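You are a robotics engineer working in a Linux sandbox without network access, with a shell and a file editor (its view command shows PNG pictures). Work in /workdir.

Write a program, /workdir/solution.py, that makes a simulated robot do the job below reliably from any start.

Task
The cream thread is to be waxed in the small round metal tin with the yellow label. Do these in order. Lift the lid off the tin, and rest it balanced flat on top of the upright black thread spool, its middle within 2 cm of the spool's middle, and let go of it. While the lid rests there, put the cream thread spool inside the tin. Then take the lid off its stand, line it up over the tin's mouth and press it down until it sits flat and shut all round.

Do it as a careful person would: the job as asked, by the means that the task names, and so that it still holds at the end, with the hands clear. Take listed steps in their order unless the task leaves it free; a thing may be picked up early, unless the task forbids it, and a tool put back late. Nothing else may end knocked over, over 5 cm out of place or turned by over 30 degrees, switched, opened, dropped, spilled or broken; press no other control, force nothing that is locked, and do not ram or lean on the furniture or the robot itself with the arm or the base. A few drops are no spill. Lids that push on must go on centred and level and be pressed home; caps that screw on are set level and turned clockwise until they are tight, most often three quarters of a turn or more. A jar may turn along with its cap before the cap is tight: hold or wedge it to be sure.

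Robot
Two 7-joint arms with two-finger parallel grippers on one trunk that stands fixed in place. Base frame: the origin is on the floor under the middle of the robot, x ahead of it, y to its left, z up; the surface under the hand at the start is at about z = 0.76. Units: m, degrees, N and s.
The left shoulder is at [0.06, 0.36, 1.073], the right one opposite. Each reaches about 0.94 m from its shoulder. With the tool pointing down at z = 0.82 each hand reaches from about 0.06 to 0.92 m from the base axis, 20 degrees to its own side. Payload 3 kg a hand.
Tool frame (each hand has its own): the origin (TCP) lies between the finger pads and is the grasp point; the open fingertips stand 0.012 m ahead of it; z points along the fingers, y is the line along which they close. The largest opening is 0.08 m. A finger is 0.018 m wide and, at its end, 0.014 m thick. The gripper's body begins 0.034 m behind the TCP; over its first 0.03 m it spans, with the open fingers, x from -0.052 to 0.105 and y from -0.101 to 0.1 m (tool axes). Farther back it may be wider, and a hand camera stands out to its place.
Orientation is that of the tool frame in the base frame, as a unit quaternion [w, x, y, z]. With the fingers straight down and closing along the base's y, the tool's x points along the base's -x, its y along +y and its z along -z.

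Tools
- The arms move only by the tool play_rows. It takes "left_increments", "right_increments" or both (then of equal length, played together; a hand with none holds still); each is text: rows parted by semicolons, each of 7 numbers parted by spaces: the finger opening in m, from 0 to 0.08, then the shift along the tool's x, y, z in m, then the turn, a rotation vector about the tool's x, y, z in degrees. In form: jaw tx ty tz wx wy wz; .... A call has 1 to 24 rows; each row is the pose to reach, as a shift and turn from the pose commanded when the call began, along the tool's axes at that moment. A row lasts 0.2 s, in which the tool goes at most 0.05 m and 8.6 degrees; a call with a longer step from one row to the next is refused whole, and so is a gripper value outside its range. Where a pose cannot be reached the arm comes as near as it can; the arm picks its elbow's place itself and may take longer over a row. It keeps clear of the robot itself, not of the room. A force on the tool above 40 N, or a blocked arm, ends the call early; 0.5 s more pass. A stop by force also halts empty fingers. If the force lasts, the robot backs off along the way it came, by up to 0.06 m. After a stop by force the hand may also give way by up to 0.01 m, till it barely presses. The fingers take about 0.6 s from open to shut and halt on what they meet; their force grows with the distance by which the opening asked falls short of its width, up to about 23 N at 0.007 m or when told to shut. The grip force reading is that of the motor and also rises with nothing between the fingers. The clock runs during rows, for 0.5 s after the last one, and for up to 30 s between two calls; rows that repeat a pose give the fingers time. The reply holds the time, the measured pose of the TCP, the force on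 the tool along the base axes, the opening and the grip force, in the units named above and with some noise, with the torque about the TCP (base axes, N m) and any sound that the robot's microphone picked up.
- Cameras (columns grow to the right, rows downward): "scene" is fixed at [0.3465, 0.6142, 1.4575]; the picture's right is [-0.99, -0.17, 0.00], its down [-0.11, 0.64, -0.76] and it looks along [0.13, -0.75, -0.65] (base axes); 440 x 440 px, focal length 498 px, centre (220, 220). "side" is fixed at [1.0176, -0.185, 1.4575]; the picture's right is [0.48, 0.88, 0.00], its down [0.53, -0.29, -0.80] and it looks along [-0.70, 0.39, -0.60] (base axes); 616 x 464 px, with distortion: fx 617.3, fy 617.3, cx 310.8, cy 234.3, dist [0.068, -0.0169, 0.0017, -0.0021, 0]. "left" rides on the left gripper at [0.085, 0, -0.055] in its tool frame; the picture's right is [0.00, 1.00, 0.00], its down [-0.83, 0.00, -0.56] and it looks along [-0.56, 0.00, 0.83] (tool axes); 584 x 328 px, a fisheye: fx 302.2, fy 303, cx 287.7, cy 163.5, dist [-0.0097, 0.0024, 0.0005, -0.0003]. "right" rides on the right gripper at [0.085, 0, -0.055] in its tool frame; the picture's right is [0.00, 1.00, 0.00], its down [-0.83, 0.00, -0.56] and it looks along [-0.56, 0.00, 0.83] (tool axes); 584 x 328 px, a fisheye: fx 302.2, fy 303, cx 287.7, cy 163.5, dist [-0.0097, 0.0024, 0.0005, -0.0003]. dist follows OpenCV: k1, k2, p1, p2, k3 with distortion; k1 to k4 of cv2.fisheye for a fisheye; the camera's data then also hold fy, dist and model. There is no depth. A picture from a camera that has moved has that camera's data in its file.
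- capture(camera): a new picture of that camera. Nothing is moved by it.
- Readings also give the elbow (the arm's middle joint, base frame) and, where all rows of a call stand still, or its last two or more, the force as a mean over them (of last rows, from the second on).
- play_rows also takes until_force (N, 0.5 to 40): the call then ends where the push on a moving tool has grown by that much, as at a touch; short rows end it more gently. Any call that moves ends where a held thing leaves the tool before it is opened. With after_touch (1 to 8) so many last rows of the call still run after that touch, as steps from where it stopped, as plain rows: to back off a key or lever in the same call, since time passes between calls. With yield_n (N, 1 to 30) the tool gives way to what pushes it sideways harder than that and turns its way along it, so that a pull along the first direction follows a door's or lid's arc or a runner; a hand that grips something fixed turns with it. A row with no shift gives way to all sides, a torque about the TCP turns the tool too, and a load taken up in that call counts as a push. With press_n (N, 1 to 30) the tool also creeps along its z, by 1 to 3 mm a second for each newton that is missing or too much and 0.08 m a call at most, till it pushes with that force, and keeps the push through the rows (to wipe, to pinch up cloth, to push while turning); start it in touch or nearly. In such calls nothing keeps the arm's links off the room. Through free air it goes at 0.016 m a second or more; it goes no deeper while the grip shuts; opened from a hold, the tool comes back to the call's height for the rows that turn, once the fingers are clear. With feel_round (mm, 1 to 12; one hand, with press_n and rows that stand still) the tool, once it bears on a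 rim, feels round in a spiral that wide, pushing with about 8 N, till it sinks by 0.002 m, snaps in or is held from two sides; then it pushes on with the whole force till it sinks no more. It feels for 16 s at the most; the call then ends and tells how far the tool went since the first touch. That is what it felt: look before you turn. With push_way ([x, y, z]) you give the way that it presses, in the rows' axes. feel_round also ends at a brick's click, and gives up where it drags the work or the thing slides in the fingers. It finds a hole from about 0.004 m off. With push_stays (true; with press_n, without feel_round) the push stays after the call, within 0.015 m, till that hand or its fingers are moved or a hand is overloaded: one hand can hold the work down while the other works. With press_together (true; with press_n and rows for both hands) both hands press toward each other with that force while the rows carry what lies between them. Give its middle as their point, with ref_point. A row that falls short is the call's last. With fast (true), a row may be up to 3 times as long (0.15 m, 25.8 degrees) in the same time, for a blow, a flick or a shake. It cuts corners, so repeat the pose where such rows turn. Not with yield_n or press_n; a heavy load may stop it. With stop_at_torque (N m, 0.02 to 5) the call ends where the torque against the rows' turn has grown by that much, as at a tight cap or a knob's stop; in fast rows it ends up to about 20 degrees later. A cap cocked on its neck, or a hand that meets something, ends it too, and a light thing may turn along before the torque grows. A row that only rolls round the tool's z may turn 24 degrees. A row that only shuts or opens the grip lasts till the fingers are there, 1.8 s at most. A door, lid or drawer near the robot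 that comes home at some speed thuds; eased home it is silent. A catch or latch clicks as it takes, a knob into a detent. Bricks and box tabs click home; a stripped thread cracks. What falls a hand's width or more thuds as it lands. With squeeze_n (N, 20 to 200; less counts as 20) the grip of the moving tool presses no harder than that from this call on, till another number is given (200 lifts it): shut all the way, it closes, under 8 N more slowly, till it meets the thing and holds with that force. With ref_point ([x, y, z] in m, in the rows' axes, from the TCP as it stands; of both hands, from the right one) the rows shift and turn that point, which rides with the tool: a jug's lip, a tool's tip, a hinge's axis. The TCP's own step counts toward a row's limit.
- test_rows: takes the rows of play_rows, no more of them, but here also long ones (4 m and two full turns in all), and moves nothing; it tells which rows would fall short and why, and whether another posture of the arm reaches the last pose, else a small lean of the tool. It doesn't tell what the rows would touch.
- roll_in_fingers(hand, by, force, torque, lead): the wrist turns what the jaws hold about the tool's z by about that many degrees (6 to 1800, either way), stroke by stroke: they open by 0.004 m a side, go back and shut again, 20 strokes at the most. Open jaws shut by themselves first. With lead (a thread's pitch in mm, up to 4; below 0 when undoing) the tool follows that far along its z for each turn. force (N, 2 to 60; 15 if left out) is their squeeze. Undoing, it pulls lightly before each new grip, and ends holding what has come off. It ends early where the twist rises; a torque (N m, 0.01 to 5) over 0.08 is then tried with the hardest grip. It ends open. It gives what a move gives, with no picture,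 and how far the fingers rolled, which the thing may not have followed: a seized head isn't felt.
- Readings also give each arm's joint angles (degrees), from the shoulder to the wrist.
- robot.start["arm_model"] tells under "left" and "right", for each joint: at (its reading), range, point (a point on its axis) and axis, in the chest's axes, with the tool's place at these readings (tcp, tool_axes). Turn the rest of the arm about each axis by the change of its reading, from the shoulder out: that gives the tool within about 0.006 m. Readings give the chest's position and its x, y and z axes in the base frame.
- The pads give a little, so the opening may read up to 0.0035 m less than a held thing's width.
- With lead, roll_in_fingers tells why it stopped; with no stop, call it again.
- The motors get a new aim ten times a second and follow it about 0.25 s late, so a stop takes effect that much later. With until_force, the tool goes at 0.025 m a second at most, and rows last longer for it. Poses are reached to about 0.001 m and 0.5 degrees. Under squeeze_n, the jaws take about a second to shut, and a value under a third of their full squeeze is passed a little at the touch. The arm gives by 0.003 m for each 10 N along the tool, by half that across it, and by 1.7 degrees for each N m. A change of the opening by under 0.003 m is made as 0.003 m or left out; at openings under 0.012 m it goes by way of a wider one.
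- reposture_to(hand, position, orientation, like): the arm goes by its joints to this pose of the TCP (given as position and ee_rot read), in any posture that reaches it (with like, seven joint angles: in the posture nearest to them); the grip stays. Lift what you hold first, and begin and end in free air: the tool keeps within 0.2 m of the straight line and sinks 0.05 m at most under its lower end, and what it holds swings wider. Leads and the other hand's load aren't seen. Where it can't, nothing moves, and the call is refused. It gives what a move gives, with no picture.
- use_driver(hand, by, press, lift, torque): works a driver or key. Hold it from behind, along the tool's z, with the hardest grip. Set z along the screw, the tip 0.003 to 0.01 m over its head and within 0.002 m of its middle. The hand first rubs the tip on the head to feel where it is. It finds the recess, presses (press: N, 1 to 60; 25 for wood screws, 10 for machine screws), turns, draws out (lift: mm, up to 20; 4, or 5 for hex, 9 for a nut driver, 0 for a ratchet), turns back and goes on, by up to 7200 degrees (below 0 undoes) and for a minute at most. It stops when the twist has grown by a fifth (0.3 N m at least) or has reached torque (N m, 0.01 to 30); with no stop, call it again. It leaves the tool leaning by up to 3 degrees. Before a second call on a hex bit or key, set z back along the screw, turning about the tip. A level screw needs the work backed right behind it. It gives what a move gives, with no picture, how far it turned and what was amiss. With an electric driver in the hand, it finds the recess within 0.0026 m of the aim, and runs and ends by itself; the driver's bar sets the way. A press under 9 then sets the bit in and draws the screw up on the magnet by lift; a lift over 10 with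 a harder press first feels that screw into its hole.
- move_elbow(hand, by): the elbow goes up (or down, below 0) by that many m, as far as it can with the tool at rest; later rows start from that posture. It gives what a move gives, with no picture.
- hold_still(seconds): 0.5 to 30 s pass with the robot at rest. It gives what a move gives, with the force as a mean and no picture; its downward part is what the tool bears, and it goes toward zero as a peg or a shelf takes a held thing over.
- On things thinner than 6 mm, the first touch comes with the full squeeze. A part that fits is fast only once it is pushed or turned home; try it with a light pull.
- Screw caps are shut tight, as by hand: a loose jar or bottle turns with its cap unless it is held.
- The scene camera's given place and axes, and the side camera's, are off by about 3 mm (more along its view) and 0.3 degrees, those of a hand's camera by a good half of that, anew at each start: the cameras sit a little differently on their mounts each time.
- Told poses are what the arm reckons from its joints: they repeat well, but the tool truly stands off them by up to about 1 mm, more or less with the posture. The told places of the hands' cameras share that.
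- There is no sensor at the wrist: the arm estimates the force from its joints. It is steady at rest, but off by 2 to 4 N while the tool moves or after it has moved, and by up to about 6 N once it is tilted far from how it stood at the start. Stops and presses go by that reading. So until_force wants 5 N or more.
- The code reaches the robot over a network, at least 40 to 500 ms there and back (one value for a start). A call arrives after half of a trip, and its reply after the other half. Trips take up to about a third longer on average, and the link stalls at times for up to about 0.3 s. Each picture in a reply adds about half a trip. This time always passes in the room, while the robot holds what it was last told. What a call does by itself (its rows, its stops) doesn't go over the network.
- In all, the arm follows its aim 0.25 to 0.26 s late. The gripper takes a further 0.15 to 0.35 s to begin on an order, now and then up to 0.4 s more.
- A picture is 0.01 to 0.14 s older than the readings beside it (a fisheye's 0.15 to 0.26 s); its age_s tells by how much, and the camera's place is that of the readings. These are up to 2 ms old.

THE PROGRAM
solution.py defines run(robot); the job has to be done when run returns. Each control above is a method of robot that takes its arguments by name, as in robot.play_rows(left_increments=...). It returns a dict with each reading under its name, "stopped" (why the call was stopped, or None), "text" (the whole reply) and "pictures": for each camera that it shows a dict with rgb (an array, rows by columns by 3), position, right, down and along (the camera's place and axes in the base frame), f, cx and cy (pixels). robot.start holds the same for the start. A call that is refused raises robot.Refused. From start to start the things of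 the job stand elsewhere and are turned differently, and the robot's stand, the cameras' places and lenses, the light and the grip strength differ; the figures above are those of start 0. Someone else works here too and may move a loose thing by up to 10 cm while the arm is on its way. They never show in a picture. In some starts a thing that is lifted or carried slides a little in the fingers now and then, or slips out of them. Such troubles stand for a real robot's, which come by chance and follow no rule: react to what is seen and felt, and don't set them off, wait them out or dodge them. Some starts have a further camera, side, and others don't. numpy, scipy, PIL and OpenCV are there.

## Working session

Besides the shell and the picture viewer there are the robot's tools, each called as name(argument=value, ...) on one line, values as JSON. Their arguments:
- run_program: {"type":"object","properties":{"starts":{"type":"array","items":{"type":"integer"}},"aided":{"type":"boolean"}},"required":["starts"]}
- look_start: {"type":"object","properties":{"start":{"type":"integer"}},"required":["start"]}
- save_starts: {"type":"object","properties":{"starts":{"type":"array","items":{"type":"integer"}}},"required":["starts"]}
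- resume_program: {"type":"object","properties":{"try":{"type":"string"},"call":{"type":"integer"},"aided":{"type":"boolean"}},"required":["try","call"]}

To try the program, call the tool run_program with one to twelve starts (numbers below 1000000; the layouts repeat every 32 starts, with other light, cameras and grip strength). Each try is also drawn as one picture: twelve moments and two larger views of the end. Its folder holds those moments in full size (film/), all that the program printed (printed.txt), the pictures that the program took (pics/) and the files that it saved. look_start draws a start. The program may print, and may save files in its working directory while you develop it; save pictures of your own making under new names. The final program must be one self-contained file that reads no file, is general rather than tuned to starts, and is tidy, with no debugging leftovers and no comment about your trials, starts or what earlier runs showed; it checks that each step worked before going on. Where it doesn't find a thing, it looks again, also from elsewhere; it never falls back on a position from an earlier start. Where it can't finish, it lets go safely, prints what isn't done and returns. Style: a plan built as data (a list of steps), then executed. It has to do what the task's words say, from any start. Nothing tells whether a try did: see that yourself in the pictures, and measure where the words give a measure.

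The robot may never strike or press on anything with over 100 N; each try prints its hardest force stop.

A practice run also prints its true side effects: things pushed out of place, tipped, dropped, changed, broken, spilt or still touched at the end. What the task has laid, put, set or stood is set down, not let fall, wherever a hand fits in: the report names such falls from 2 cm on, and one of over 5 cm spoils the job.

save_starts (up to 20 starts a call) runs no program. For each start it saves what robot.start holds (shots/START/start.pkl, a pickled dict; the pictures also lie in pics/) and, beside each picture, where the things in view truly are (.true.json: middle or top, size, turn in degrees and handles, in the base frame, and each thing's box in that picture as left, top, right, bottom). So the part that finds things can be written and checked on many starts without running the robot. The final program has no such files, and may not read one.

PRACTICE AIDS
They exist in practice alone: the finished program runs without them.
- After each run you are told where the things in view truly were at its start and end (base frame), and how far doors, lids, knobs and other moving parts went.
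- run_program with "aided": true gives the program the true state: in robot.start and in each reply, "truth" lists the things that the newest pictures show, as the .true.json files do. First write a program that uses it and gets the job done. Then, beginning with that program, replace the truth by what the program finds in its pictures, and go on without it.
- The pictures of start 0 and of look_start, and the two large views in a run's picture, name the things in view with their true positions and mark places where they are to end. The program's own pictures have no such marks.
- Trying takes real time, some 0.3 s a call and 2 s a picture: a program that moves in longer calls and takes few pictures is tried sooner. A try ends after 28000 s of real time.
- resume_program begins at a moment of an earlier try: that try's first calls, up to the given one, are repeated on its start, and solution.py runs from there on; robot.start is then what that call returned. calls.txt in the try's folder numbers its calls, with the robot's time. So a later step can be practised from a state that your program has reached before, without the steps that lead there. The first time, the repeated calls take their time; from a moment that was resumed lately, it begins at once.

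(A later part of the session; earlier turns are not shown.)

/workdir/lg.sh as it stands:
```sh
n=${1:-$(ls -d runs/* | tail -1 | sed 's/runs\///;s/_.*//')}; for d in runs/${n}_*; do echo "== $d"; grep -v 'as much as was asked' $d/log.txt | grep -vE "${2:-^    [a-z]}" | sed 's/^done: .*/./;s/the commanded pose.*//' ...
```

run_program(starts=[20,27,21,26,2,52], aided=true)

```text
start 20: the program ran to its end; ended at 346 s after 243 calls; force stops 0; side effects: none; picture: runs/046_start20/film.png
truly, at the start (base frame, m): small wax polish tin middle [0.242, -0.089, 0.795], turned -11.0 degrees; lid middle [0.242, -0.089, 0.833], turned -11.0 degrees; thread spool middle [0.375, 0.207, 0.781], turned -154.0 degrees; thread spool middle [0.455, -0.144, 0.781], turned -2.0 degrees; lamp shade middle [0.862, 0.163, 1.183], turned to -0.0 degrees (shut 0.0, open 50.0); vice jaw middle [0.57, -0.368, 0.815], slid to 0.0 (shut 0.0, open 0.012); barred wing feather middle [0.619, 0.286, 0.764], turned -21.0 degrees; speckled pheasant feather middle [0.641, 0.297, 0.763], turned -11.0 degrees; white goose feather middle [0.63, 0.104, 0.77], turned -1.0 degrees; tan downy feather middle [0.646, 0.312, 0.764], turned -12.0 degrees; small pointed feather middle [0.708, 0.279, 0.761], turned -127.0 degrees; waste quill stub middle [0.512, -0.228, 0.766], turned -105.0 degrees; tin scrap dish middle [0.53, -0.22, 0.772], turned -90.0 degrees; grey goose feather middle [0.677, 0.311, 0.762], turned 39.0 degrees; vice screw middle [0.57, -0.447, 0.812], turned to 0.0 degrees (shut 0.0, open 1440.0); small mottled feather middle [0.69, 0.302, 0.76], turned 26.0 degrees
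truly, at the end (base frame, m): small wax polish tin middle [0.242, -0.091, 0.795], turned -11.0 degrees; lid middle [0.242, -0.091, 0.833], turned -60.0 degrees; thread spool middle [0.375, 0.207, 0.781], turned -154.0 degrees; thread spool middle [0.242, -0.091, 0.785], turned -2.0 degrees; vice screw middle [0.57, -0.447, 0.812], turned to 0.0 degrees (shut 0.0, open 1440.0); vice jaw middle [0.57, -0.368, 0.815], slid to 0.0 (shut 0.0, open 0.012); dark grey feather middle [0.533, 0.39, 0.763], turned 65.0 degrees; thread spool middle [0.34, 0.3, 0.781], turned -90.0 degrees; thick quill rail middle [0.581, 0.435, 0.762], turned -112.0 degrees; pencil middle [0.575, 0.675, 0.764], turned 3.0 degrees; small spotted feather middle [0.61, 0.425, 0.763], turned 6.0 degrees; straight long quill middle [0.63, 0.402, 0.763], turned 2.0 degrees; curved long quill middle [0.65, 0.441, 0.762], turned -4.0 degrees; plywood gluing jig middle [0.545, 0.785, 0.765], turned -90.0 degrees
truly, parts that move: lamp shade turns from 0 (shut) to 50 (open) degrees: -0 at the start, -0 to -0 on the way, -0 at the end; vice jaw slides from 0 (shut) to 12 (open) mm: 0 at the start, 0 to 0 on the way, 0 at the end; vice screw turns from 0 (shut) to 1440 (open) degrees: 0 at the start, 0 to 0 on the way, 0 at the end

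start 27: the program ran to its end; ended at 276 s after 201 calls; force stops 0; side effects: none; picture: runs/046_start27/film.png
truly, at the start (base frame, m): small wax polish tin middle [0.245, -0.121, 0.795], turned -67.0 degrees; lid middle [0.245, -0.121, 0.833], turned -67.0 degrees; thread spool middle [0.439, 0.176, 0.781], turned 74.0 degrees; thread spool middle [0.368, -0.122, 0.781], turned -84.0 degrees; vice screw middle [0.57, -0.447, 0.812], turned to 0.0 degrees (shut 0.0, open 1440.0); vice jaw middle [0.57, -0.368, 0.815], slid to 0.0 (shut 0.0, open 0.012); white soaking dish middle [0.545, -0.08, 0.78], turned -90.0 degrees; long feather tray middle [0.63, 0.065, 0.77], turned -90.0 degrees; barred tail feather middle [0.634, 0.063, 0.77], turned 0.0 degrees; white goose feather middle [0.63, 0.104, 0.77], turned -1.0 degrees; black-tipped feather middle [0.638, 0.024, 0.769], turned 1.0 degrees; sanding disc middle [0.782, -0.3, 0.835], turned to 0.0 degrees (shut 0.0, open 360.0); thread spool middle [0.34, 0.3, 0.781], turned -90.0 degrees; waste quill stub middle [0.536, -0.228, 0.766], turned -81.0 degrees; wooden stirring stick middle [0.645, -0.265, 0.761], turned -98.0 degrees; tin scrap dish middle [0.53, -0.22, 0.772], turned -90.0 degrees
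truly, at the end (base frame, m): small wax polish tin middle [0.243, -0.122, 0.795], turned -68.0 degrees; lid middle [0.243, -0.122, 0.833], turned -62.0 degrees; thread spool middle [0.439, 0.176, 0.781], turned 74.0 degrees; thread spool middle [0.243, -0.122, 0.785], turned -81.0 degrees; vice screw middle [0.57, -0.447, 0.812], turned to 0.0 degrees (shut 0.0, open 1440.0); vice jaw middle [0.57, -0.368, 0.815], slid to 0.0 (shut 0.0, open 0.012); dark grey feather middle [0.532, 0.39, 0.763], turned 65.0 degrees; thread spool middle [0.34, 0.3, 0.781], turned -90.0 degrees; thick quill rail middle [0.581, 0.435, 0.762], turned -112.0 degrees; pencil middle [0.575, 0.675, 0.764], turned 3.0 degrees; small spotted feather middle [0.61, 0.425, 0.763], turned 6.0 degrees; straight long quill middle [0.63, 0.402, 0.763], turned 2.0 degrees; curved long quill middle [0.65, 0.441, 0.762], turned -4.0 degrees; plywood gluing jig middle [0.545, 0.785, 0.765], turned -90.0 degrees
truly, parts that move: vice screw turns from 0 (shut) to 1440 (open) degrees: 0 at the start, 0 to 0 on the way, 0 at the end; vice jaw slides from 0 (shut) to 12 (open) mm: 0 at the start, 0 to 0 on the way, 0 at the end; sanding disc turns from 0 (shut) to 360 (open) degrees: 0 at the start, 0 to 0 on the way, 0 at the end; lamp shade turns from 0 (shut) to 50 (open) degrees: -0 at the start, -0 to -0 on the way, -0 at the end

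start 21: the program ran to its end; ended at 341 s after 192 calls; force stops 0; side effects: none; picture: runs/046_start21/film.png
truly, at the start (base frame, m): small wax polish tin middle [0.264, -0.135, 0.795], turned 18.0 degrees; lid middle [0.264, -0.135, 0.833], turned 18.0 degrees; thread spool middle [0.357, 0.12, 0.781], turned -30.0 degrees; thread spool middle [0.422, -0.257, 0.781], turned -45.0 degrees; vice screw middle [0.57, -0.447, 0.812], turned to 0.0 degrees (shut 0.0, open 1440.0); vice jaw middle [0.57, -0.368, 0.815], slid to 0.0 (shut 0.0, open 0.012); barred tail feather middle [0.634, 0.063, 0.77], turned 0.0 degrees; black-tipped feather middle [0.638, 0.024, 0.769], turned 1.0 degrees; white goose feather middle [0.63, 0.104, 0.77], turned -1.0 degrees; long feather tray middle [0.63, 0.065, 0.77], turned -90.0 degrees; art brush middle [0.67, -0.03, 0.765], turned -2.0 degrees; white soaking dish middle [0.545, -0.08, 0.78], turned -90.0 degrees; brown stain pot middle [0.77, -0.07, 0.781], turned -90.0 degrees; sanding block middle [0.655, -0.16, 0.776], turned -80.0 degrees; waste quill stub middle [0.512, -0.228, 0.766], turned -105.0 degrees; waste quill stub middle [0.536, -0.228, 0.766], turned -81.0 degrees
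truly, at the end (base frame, m): small wax polish tin middle [0.263, -0.136, 0.795], turned 18.0 degrees; lid middle [0.263, -0.136, 0.833], turned 98.0 degrees; thread spool middle [0.357, 0.12, 0.781], turned -30.0 degrees; thread spool middle [0.26, -0.137, 0.785], turned -46.0 degrees; vice screw middle [0.57, -0.447, 0.812], turned to 0.0 degrees (shut 0.0, open 1440.0); vice jaw middle [0.57, -0.368, 0.815], slid to 0.0 (shut 0.0, open 0.012); dark grey feather middle [0.532, 0.39, 0.763], turned 65.0 degrees; thread spool middle [0.34, 0.3, 0.781], turned -90.0 degrees; thick quill rail middle [0.581, 0.435, 0.762], turned -112.0 degrees; pencil middle [0.575, 0.675, 0.764], turned 3.0 degrees; small spotted feather middle [0.61, 0.425, 0.763], turned 6.0 degrees; pointed clear quill tube middle [0.64, 0.468, 0.762], turned -92.0 degrees; straight long quill middle [0.63, 0.402, 0.763], turned 2.0 degrees; curved long quill middle [0.65, 0.441, 0.762], turned -4.0 degrees
truly, parts that move: vice screw turns from 0 (shut) to 1440 (open) degrees: 0 at the start, 0 to 0 on the way, 0 at the end; vice jaw slides from 0 (shut) to 12 (open) mm: 0 at the start, 0 to 0 on the way, 0 at the end; sanding disc turns from 0 (shut) to 360 (open) degrees: 0 at the start, 0 to 0 on the way, 0 at the end

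start 26: the program ran to its end; ended at 324 s after 230 calls; force stops 0; side effects: none; picture: runs/046_start26/film.png
truly, at the start (base frame, m): small wax polish tin middle [0.275, -0.171, 0.795], turned 172.0 degrees; lid middle [0.275, -0.171, 0.833], turned 172.0 degrees; thread spool middle [0.429, 0.199, 0.781], turned 128.0 degrees; thread spool middle [0.395, -0.104, 0.781], turned -91.0 degrees; vice jaw middle [0.57, -0.368, 0.815], slid to 0.0 (shut 0.0, open 0.012); vice screw middle [0.57, -0.447, 0.812], turned to 0.0 degrees (shut 0.0, open 1440.0); sanding disc middle [0.782, -0.3, 0.835], turned to 0.0 degrees (shut 0.0, open 360.0); waste quill stub middle [0.536, -0.228, 0.766], turned -81.0 degrees; wooden stirring stick middle [0.645, -0.265, 0.761], turned -98.0 degrees; tin scrap dish middle [0.53, -0.22, 0.772], turned -90.0 degrees; waste quill stub middle [0.512, -0.228, 0.766], turned -105.0 degrees; waste quill stub middle [0.548, -0.212, 0.766], turned -69.0 degrees; waste quill stub middle [0.524, -0.212, 0.766], turned -93.0 degrees; sanding block middle [0.655, -0.16, 0.776], turned -80.0 degrees; sander switch middle [0.855, -0.366, 0.783], slid to 0.0 (shut 0.0, open 0.01); white soaking dish middle [0.545, -0.08, 0.78], turned -90.0 degrees
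truly, at the end (base frame, m): small wax polish tin middle [0.276, -0.169, 0.795], turned 172.0 degrees; lid middle [0.276, -0.169, 0.833], turned 62.0 degrees; thread spool middle [0.429, 0.199, 0.781], turned 129.0 degrees; thread spool middle [0.276, -0.169, 0.785], turned -91.0 degrees; vice screw middle [0.57, -0.447, 0.812], turned to 0.0 degrees (shut 0.0, open 1440.0); vice jaw middle [0.57, -0.368, 0.815], slid to 0.0 (shut 0.0, open 0.012); dark grey feather middle [0.533, 0.39, 0.763], turned 65.0 degrees; thread spool middle [0.34, 0.3, 0.781], turned -90.0 degrees; thick quill rail middle [0.581, 0.435, 0.762], turned -112.0 degrees; pencil middle [0.575, 0.675, 0.764], turned 3.0 degrees; small spotted feather middle [0.61, 0.425, 0.763], turned 6.0 degrees; pointed clear quill tube middle [0.64, 0.468, 0.762], turned -92.0 degrees; straight long quill middle [0.63, 0.402, 0.763], turned 2.0 degrees; curved long quill middle [0.65, 0.441, 0.762], turned -4.0 degrees
truly, parts that move: vice jaw slides from 0 (shut) to 12 (open) mm: 0 at the start, 0 to 0 on the way, 0 at the end; vice screw turns from 0 (shut) to 1440 (open) degrees: 0 at the start, 0 to 0 on the way, 0 at the end; sanding disc turns from 0 (shut) to 360 (open) degrees: 0 at the start, 0 to 0 on the way, 0 at the end; sander switch slides from 0 (shut) to 10 (open) mm: 0 at the start, 0 to 0 on the way, 0 at the end; offcuts drawer slides from 0 (shut) to 95 (open) mm: -0 at the start, -0 to -0 on the way, -0 at the end; spotted drawer slides from 0 (shut) to 95 (open) mm: 0 at the start, 0 to 0 on the way, 0 at the end; pegs drawer slides from 0 (shut) to 95 (open) mm: 0 at the start, 0 to 0 on the way, 0 at the end; down drawer slides from 0 (shut) to 95 (open) mm: -0 at the start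, -0 to -0 on the way, -0 at the end

start 2: the program ran to its end; ended at 249 s after 192 calls; force stops 0; side effects: none; picture: runs/046_start2/film.png
truly, at the start (base frame, m): small wax polish tin middle [0.277, -0.112, 0.795], turned -89.0 degrees; lid middle [0.277, -0.112, 0.833], turned -89.0 degrees; thread spool middle [0.451, 0.163, 0.781], turned 136.0 degrees; thread spool middle [0.382, -0.312, 0.781], turned 102.0 degrees; white goose feather middle [0.63, 0.054, 0.77], turned -1.0 degrees; vice jaw middle [0.57, -0.418, 0.815], slid to 0.0 (shut 0.0, open 0.012); barred tail feather middle [0.634, 0.013, 0.77], turned 0.0 degrees; long feather tray middle [0.63, 0.015, 0.77], turned -90.0 degrees; barred wing feather middle [0.619, 0.236, 0.764], turned -21.0 degrees; black-tipped feather middle [0.638, -0.026, 0.769], turned 1.0 degrees; vice screw middle [0.57, -0.497, 0.812], turned to 0.0 degrees (shut 0.0, open 1440.0); speckled pheasant feather middle [0.641, 0.247, 0.763], turned -11.0 degrees; small pointed feather middle [0.707, 0.229, 0.761], turned -127.0 degrees; tan downy feather middle [0.645, 0.262, 0.764], turned -12.0 degrees; small mottled feather middle [0.69, 0.252, 0.76], turned 26.0 degrees; grey goose feather middle [0.677, 0.261, 0.762], turned 39.0 degrees
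truly, at the end (base frame, m): small wax polish tin middle [0.277, -0.112, 0.795], turned -88.0 degrees; lid middle [0.277, -0.112, 0.833], turned -88.0 degrees; thread spool middle [0.451, 0.163, 0.781], turned 137.0 degrees; thread spool middle [0.277, -0.112, 0.785], turned 102.0 degrees; vice screw middle [0.57, -0.497, 0.812], turned to 0.0 degrees (shut 0.0, open 1440.0); vice jaw middle [0.57, -0.418, 0.815], slid to 0.0 (shut 0.0, open 0.012); pencil middle [0.575, 0.625, 0.764], turned 3.0 degrees; dark grey feather middle [0.532, 0.34, 0.763], turned 65.0 degrees; plywood gluing jig middle [0.545, 0.735, 0.765], turned -90.0 degrees; thick quill rail middle [0.581, 0.385, 0.762], turned -112.0 degrees; thread spool middle [0.34, 0.25, 0.781], turned -90.0 degrees; pointed clear quill tube middle [0.64, 0.418, 0.762], turned -92.0 degrees; small spotted feather middle [0.61, 0.375, 0.763], turned 6.0 degrees; waste quill stub middle [0.536, -0.278, 0.766], turned -81.0 degrees; tin scrap dish middle [0.53, -0.27, 0.772], turned -90.0 degrees; curved long quill middle [0.65, 0.391, 0.762], turned -4.0 degrees
truly, parts that move: vice jaw slides from 0 (shut) to 12 (open) mm: 0 at the start, 0 to 0 on the way, 0 at the end; vice screw turns from 0 (shut) to 1440 (open) degrees: 0 at the start, 0 to 0 on the way, 0 at the end; sanding disc turns from 0 (shut) to 360 (open) degrees: 0 at the start, 0 to 0 on the way, 0 at the end

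start 52: the program ran to its end; ended at 370 s after 231 calls; force stops 0; side effects: none; picture: runs/046_start52/film.png
truly, at the start (base frame, m): small wax polish tin middle [0.242, -0.089, 0.795], turned -11.0 degrees; lid middle [0.242, -0.089, 0.833], turned -11.0 degrees; thread spool middle [0.375, 0.207, 0.781], turned -154.0 degrees; thread spool middle [0.455, -0.144, 0.781], turned -2.0 degrees; lamp shade middle [0.862, 0.163, 1.183], turned to -0.0 degrees (shut 0.0, open 50.0); white goose feather middle [0.63, 0.104, 0.77], turned -1.0 degrees; vice jaw middle [0.57, -0.368, 0.815], slid to 0.0 (shut 0.0, open 0.012); barred wing feather middle [0.619, 0.286, 0.764], turned -21.0 degrees; barred tail feather middle [0.634, 0.063, 0.77], turned 0.0 degrees; long feather tray middle [0.63, 0.065, 0.77], turned -90.0 degrees; waste quill stub middle [0.512, -0.228, 0.766], turned -105.0 degrees; tin scrap dish middle [0.53, -0.22, 0.772], turned -90.0 degrees; waste quill stub middle [0.524, -0.212, 0.766], turned -93.0 degrees; waste quill stub middle [0.536, -0.228, 0.766], turned -81.0 degrees; speckled pheasant feather middle [0.641, 0.297, 0.763], turned -11.0 degrees; tan downy feather middle [0.646, 0.312, 0.764], turned -12.0 degrees
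truly, at the end (base frame, m): small wax polish tin middle [0.242, -0.089, 0.795], turned -11.0 degrees; lid middle [0.242, -0.089, 0.833], turned 29.0 degrees; thread spool middle [0.375, 0.207, 0.781], turned -154.0 degrees; thread spool middle [0.242, -0.089, 0.785], turned -26.0 degrees; vice screw middle [0.57, -0.447, 0.812], turned to 0.0 degrees (shut 0.0, open 1440.0); vice jaw middle [0.57, -0.368, 0.815], slid to 0.0 (shut 0.0, open 0.012); dark grey feather middle [0.533, 0.39, 0.763], turned 65.0 degrees; thread spool middle [0.34, 0.3, 0.781], turned -90.0 degrees; thick quill rail middle [0.581, 0.435, 0.762], turned -112.0 degrees; pencil middle [0.575, 0.675, 0.764], turned 3.0 degrees; small spotted feather middle [0.61, 0.425, 0.763], turned 6.0 degrees; straight long quill middle [0.63, 0.402, 0.763], turned 2.0 degrees; curved long quill middle [0.65, 0.441, 0.762], turned -4.0 degrees; plywood gluing jig middle [0.545, 0.785, 0.765], turned -90.0 degrees
truly, parts that move: lamp shade turns from 0 (shut) to 50 (open) degrees: -0 at the start, -0 to -0 on the way, -0 at the end; vice jaw slides from 0 (shut) to 12 (open) mm: 0 at the start, 0 to 0 on the way, 0 at the end; vice screw turns from 0 (shut) to 1440 (open) degrees: 0 at the start, 0 to 0 on the way, 0 at the end
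```

```bash
cd /workdir; r=$(ls runs | tail -1 | cut -c1-3); echo $r; sh lg.sh $r; for s in 20 27 2; do echo == $s; grep -E "loosen_lid" runs/${r}_start$s/trace.txt | grep -v "land/\|pull_lid\|touch" | sed 's/\/loosen_lid//; s/gap.*//' | cut -c1-140 | tail -16; done
```

```text
046
== runs/046_start2
. . . . . . . 

== runs/046_start20
. . rest the lid on the black spool: the black is no longer where it was . . . . . 

== runs/046_start21
. . . . . . . 

== runs/046_start26
find and gauge the tin: the lid is no longer where it was . . . . . . . 

== runs/046_start27
. . . . . . . 

== runs/046_start52
. . . put the cream spool in the tin: the cream spool is not in the grip put the cream spool in the tin: the cream is no longer where it was . . . . 

== 20
68.1 r travel [ 0.2718 -0.1391  0.96  ] miss [ 0.4 -0.9  0.3] 0.5 q [  7. -18.   8. 166.  64.  77.  32.] F [-3. -0.  1.] 
70.9 r loosen_lid [ 0.2718 -0.1391  0.8712] miss [ 0.4 -0.5 -0.7] 0.3 q [  8.   2.   9. 162.  70.  67.  17.] F [-0. -0.  0.] 
75.0 r loosen_lid [ 0.2693 -0.1348  0.8212] miss [ 0.1 -0.8 -0.4] 0.2 q [  9.  14.  10. 159.  74.  63.   9.] F [-2. -2.  2.] 
78.9 r loosen_lid [ 0.2468 -0.0958  0.8212] miss [-0.3 -0.5 -0.4] 0.1 q [ 13.  13.  14. 160.  83.  60.   8.] F [-2. -1.  2.] 
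80.7 r set_jaw [ 0.2468 -0.0958  0.8212] miss [ 0.2 -0.8 -0.4] 0.2 q [ 13.  13.  14. 160.  83.  60.   8.] F [-2. -0.  2.] 
87.7 l travel [ 0.2195 -0.0485  0.96  ] miss [ 0.5  0.5 -0.2] 0.2 q [ -43.   55.  101.  160. -117.   45.   86.] F [ 0. -0. -0.] 
88.8 l loosen_lid [ 0.2195 -0.0485  0.9035] miss [ 0.   1.1 -0.2] 0.2 q [ -35.   55.   89.  159. -130.   46.   94.] F [-0.  1. -1.] 
89.8 l loosen_lid [ 0.2345 -0.0745  0.8735] miss [ 0.3  0.5 -0.7] 0.1 q [ -26.   57.   80.  152. -135.   47.   95.] F [ 0. -0. -2.] 
90.6 l loosen_lid [ 0.242  -0.0875  0.8585] miss [ 0.5  0.9 -0.9] 0.1 q [ -22.   59.   76.  149. -137.   47.   95.] F [ 1.  1. -2.] 
104.3 l let_go [ 0.2195 -0.0485  0.9075] miss [ 0.5 -0.9  0.1] 0.1 q [ -36.   54.   90.  158. -128.   46.   93.] F [ 1.  1. -1.] 
113.8 r let_go [ 0.2718 -0.1391  0.8212] miss [ 0.  -1.4 -0.1] 0.4 q [  8.  14.   9. 159.  73.  63.   9.] F [-2.  0.  0.] 
== 27
72.2 r travel [ 0.2734 -0.1723  0.96  ] miss [-1.1 -0.3 -0.1] 0.1 q [  0. -20.   8. 166.  59.  80.  30.] F [ 4. -2.  2.] 
75.2 r loosen_lid [ 0.2734 -0.1723  0.871 ] miss [-1.2  0.3  0.1] 0.2 q [  2.   1.   9. 164.  64.  69.  16.] F [ 2. -2.  0.] 
79.6 r loosen_lid [ 0.2709 -0.168   0.821 ] miss [-0.9 -0.3  0.1] 0.2 q [  2.  13.  10. 160.  68.  64.   8.] F [ 3. -3.  2.] 
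83.7 r loosen_lid [ 0.2484 -0.129   0.821 ] miss [-1.  -1.  -0.3] 0.2 q [  6.  12.  15. 162.  77.  61.   8.] F [ 2. -3.  0.] 
85.6 r set_jaw [ 0.2484 -0.129   0.821 ] miss [-0.8 -1.  -0.1] 0.2 q [  6.  12.  14. 162.  77.  61.   8.] F [ 2. -3.  0.] 
92.6 l travel [ 0.2211 -0.0817  0.96  ] miss [ 0.3  0.1 -0.1] 0.3 q [ -35.   53.   98.  154. -116.   46.   87.] F [ 2. -0. -0.] 
93.7 l loosen_lid [ 0.2211 -0.0817  0.9033] miss [ 0.3  0.2 -0.3] 0.3 q [ -27.   54.   86.  153. -128.   46.   94.] F [ 1. -1.  0.] 
94.8 l loosen_lid [ 0.2361 -0.1077  0.8733] miss [ 0.   0.5 -0.5] 0.4 q [ -19.   57.   78.  147. -132.   47.   95.] F [ 1. -0.  0.] 
95.8 l loosen_lid [ 0.2436 -0.1207  0.8583] miss [ 0.4  1.  -0.9] 0.4 q [ -16.   59.   75.  144. -134.   47.   95.] F [3. 0. 0.] 
114.1 l let_go [ 0.221  -0.0818  0.9087] miss [ 0.9  0.7 -0.5] 0.2 q [ -28.   53.   87.  153. -126.   46.   94.] F [ 2. -1. -2.] 
123.3 r let_go [ 0.2734 -0.1723  0.821 ] miss [-0.9 -0.6  0.4] 0.2 q [  2.  13.   9. 160.  67.  64.   8.] F [ 1. -2.  2.] 
== 2
64.4 l travel [ 0.2368 -0.0712  0.96  ] miss [ 0.5  0.1 -0.4] 0.3 q [  66.   -9.    5.  155. -136.   35.  -25.] F [4. 2. 2.] 
67.2 l loosen_lid [ 0.2368 -0.0712  0.8713] miss [ 0.3 -0.6 -0.1] 0.5 q [  67.    7.    7.  154. -143.   48.  -13.] F [1. 1. 5.] 
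71.2 l loosen_lid [ 0.2403 -0.0747  0.8213] miss [-0.3 -0.9 -0.3] 0.2 q [  70.   17.    5.  150. -146.   54.   -9.] F [4. 2. 4.] 
75.0 l loosen_lid [ 0.2721 -0.1065  0.8213] miss [ 0.4 -0.5 -0.4] 0.3 q [  68.   21.    3.  143. -149.   50.  -10.] F [2. 2. 2.] 
77.0 l set_jaw [ 0.2721 -0.1065  0.8213] miss [ 0.3 -0.6 -0.3] 0.2 q [  68.   21.    3.  143. -149.   50.  -10.] F [1. 3. 3.] 
82.5 r travel [ 0.3108 -0.1451  0.96  ] miss [-1.5 -1.   0. ] 0.1 q [  24.  -18.   -2.  158.   42.   66. -139.] F [ 4.  1. -2.] 
83.5 r loosen_lid [ 0.3108 -0.1451  0.9037] miss [-1.2 -0.8 -0.2] 0.2 q [  25.   -8.   -2.  158.   47.   58. -147.] F [3. 2. 0.] 
84.5 r loosen_lid [ 0.2895 -0.1239  0.8737] miss [-1.8 -0.8  0.1] 0.1 q [  29.   -4.    1.  160.   54.   53. -150.] F [ 3.  2. -1.] 
85.3 r loosen_lid [ 0.2789 -0.1133  0.8587] miss [-1.2 -0.4  0. ] 0.1 q [  30.   -1.    3.  160.   58.   50. -152.] F [4. 1. 1.] 
98.9 r let_go [ 0.3107 -0.1451  0.9076] miss [ 0.4 -1.5 -0.3] 0.2 q [  25.   -9.   -2.  158.   46.   59. -146.] F [ 3.  2. -3.] 
106.3 l let_go [ 0.2368 -0.0712  0.8213] miss [ 0.3 -0.5 -0.3] 0.3 q [  70.   17.    5.  151. -146.   54.   -9.] F [2. 0. 3.] 
```

```bash
cd /workdir && ls && wc -l src/*.py
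```

```text
dbuild.sh
dev
last.sh
lg.sh
m.png
m2.png
mont.py
pics
recs.py
res.sh
runs
shots
show.sh
solution.py
solution_043.py
src
src_034
src_036
src_038
src_041
src_042
start0
tab.py
xb.sh
  110 src/a_head.py
  114 src/b_arm.py
  190 src/c_hand.py
   81 src/d0_view.py
  244 src/d_see.py
  607 src/e_job.py
 1346 total
```

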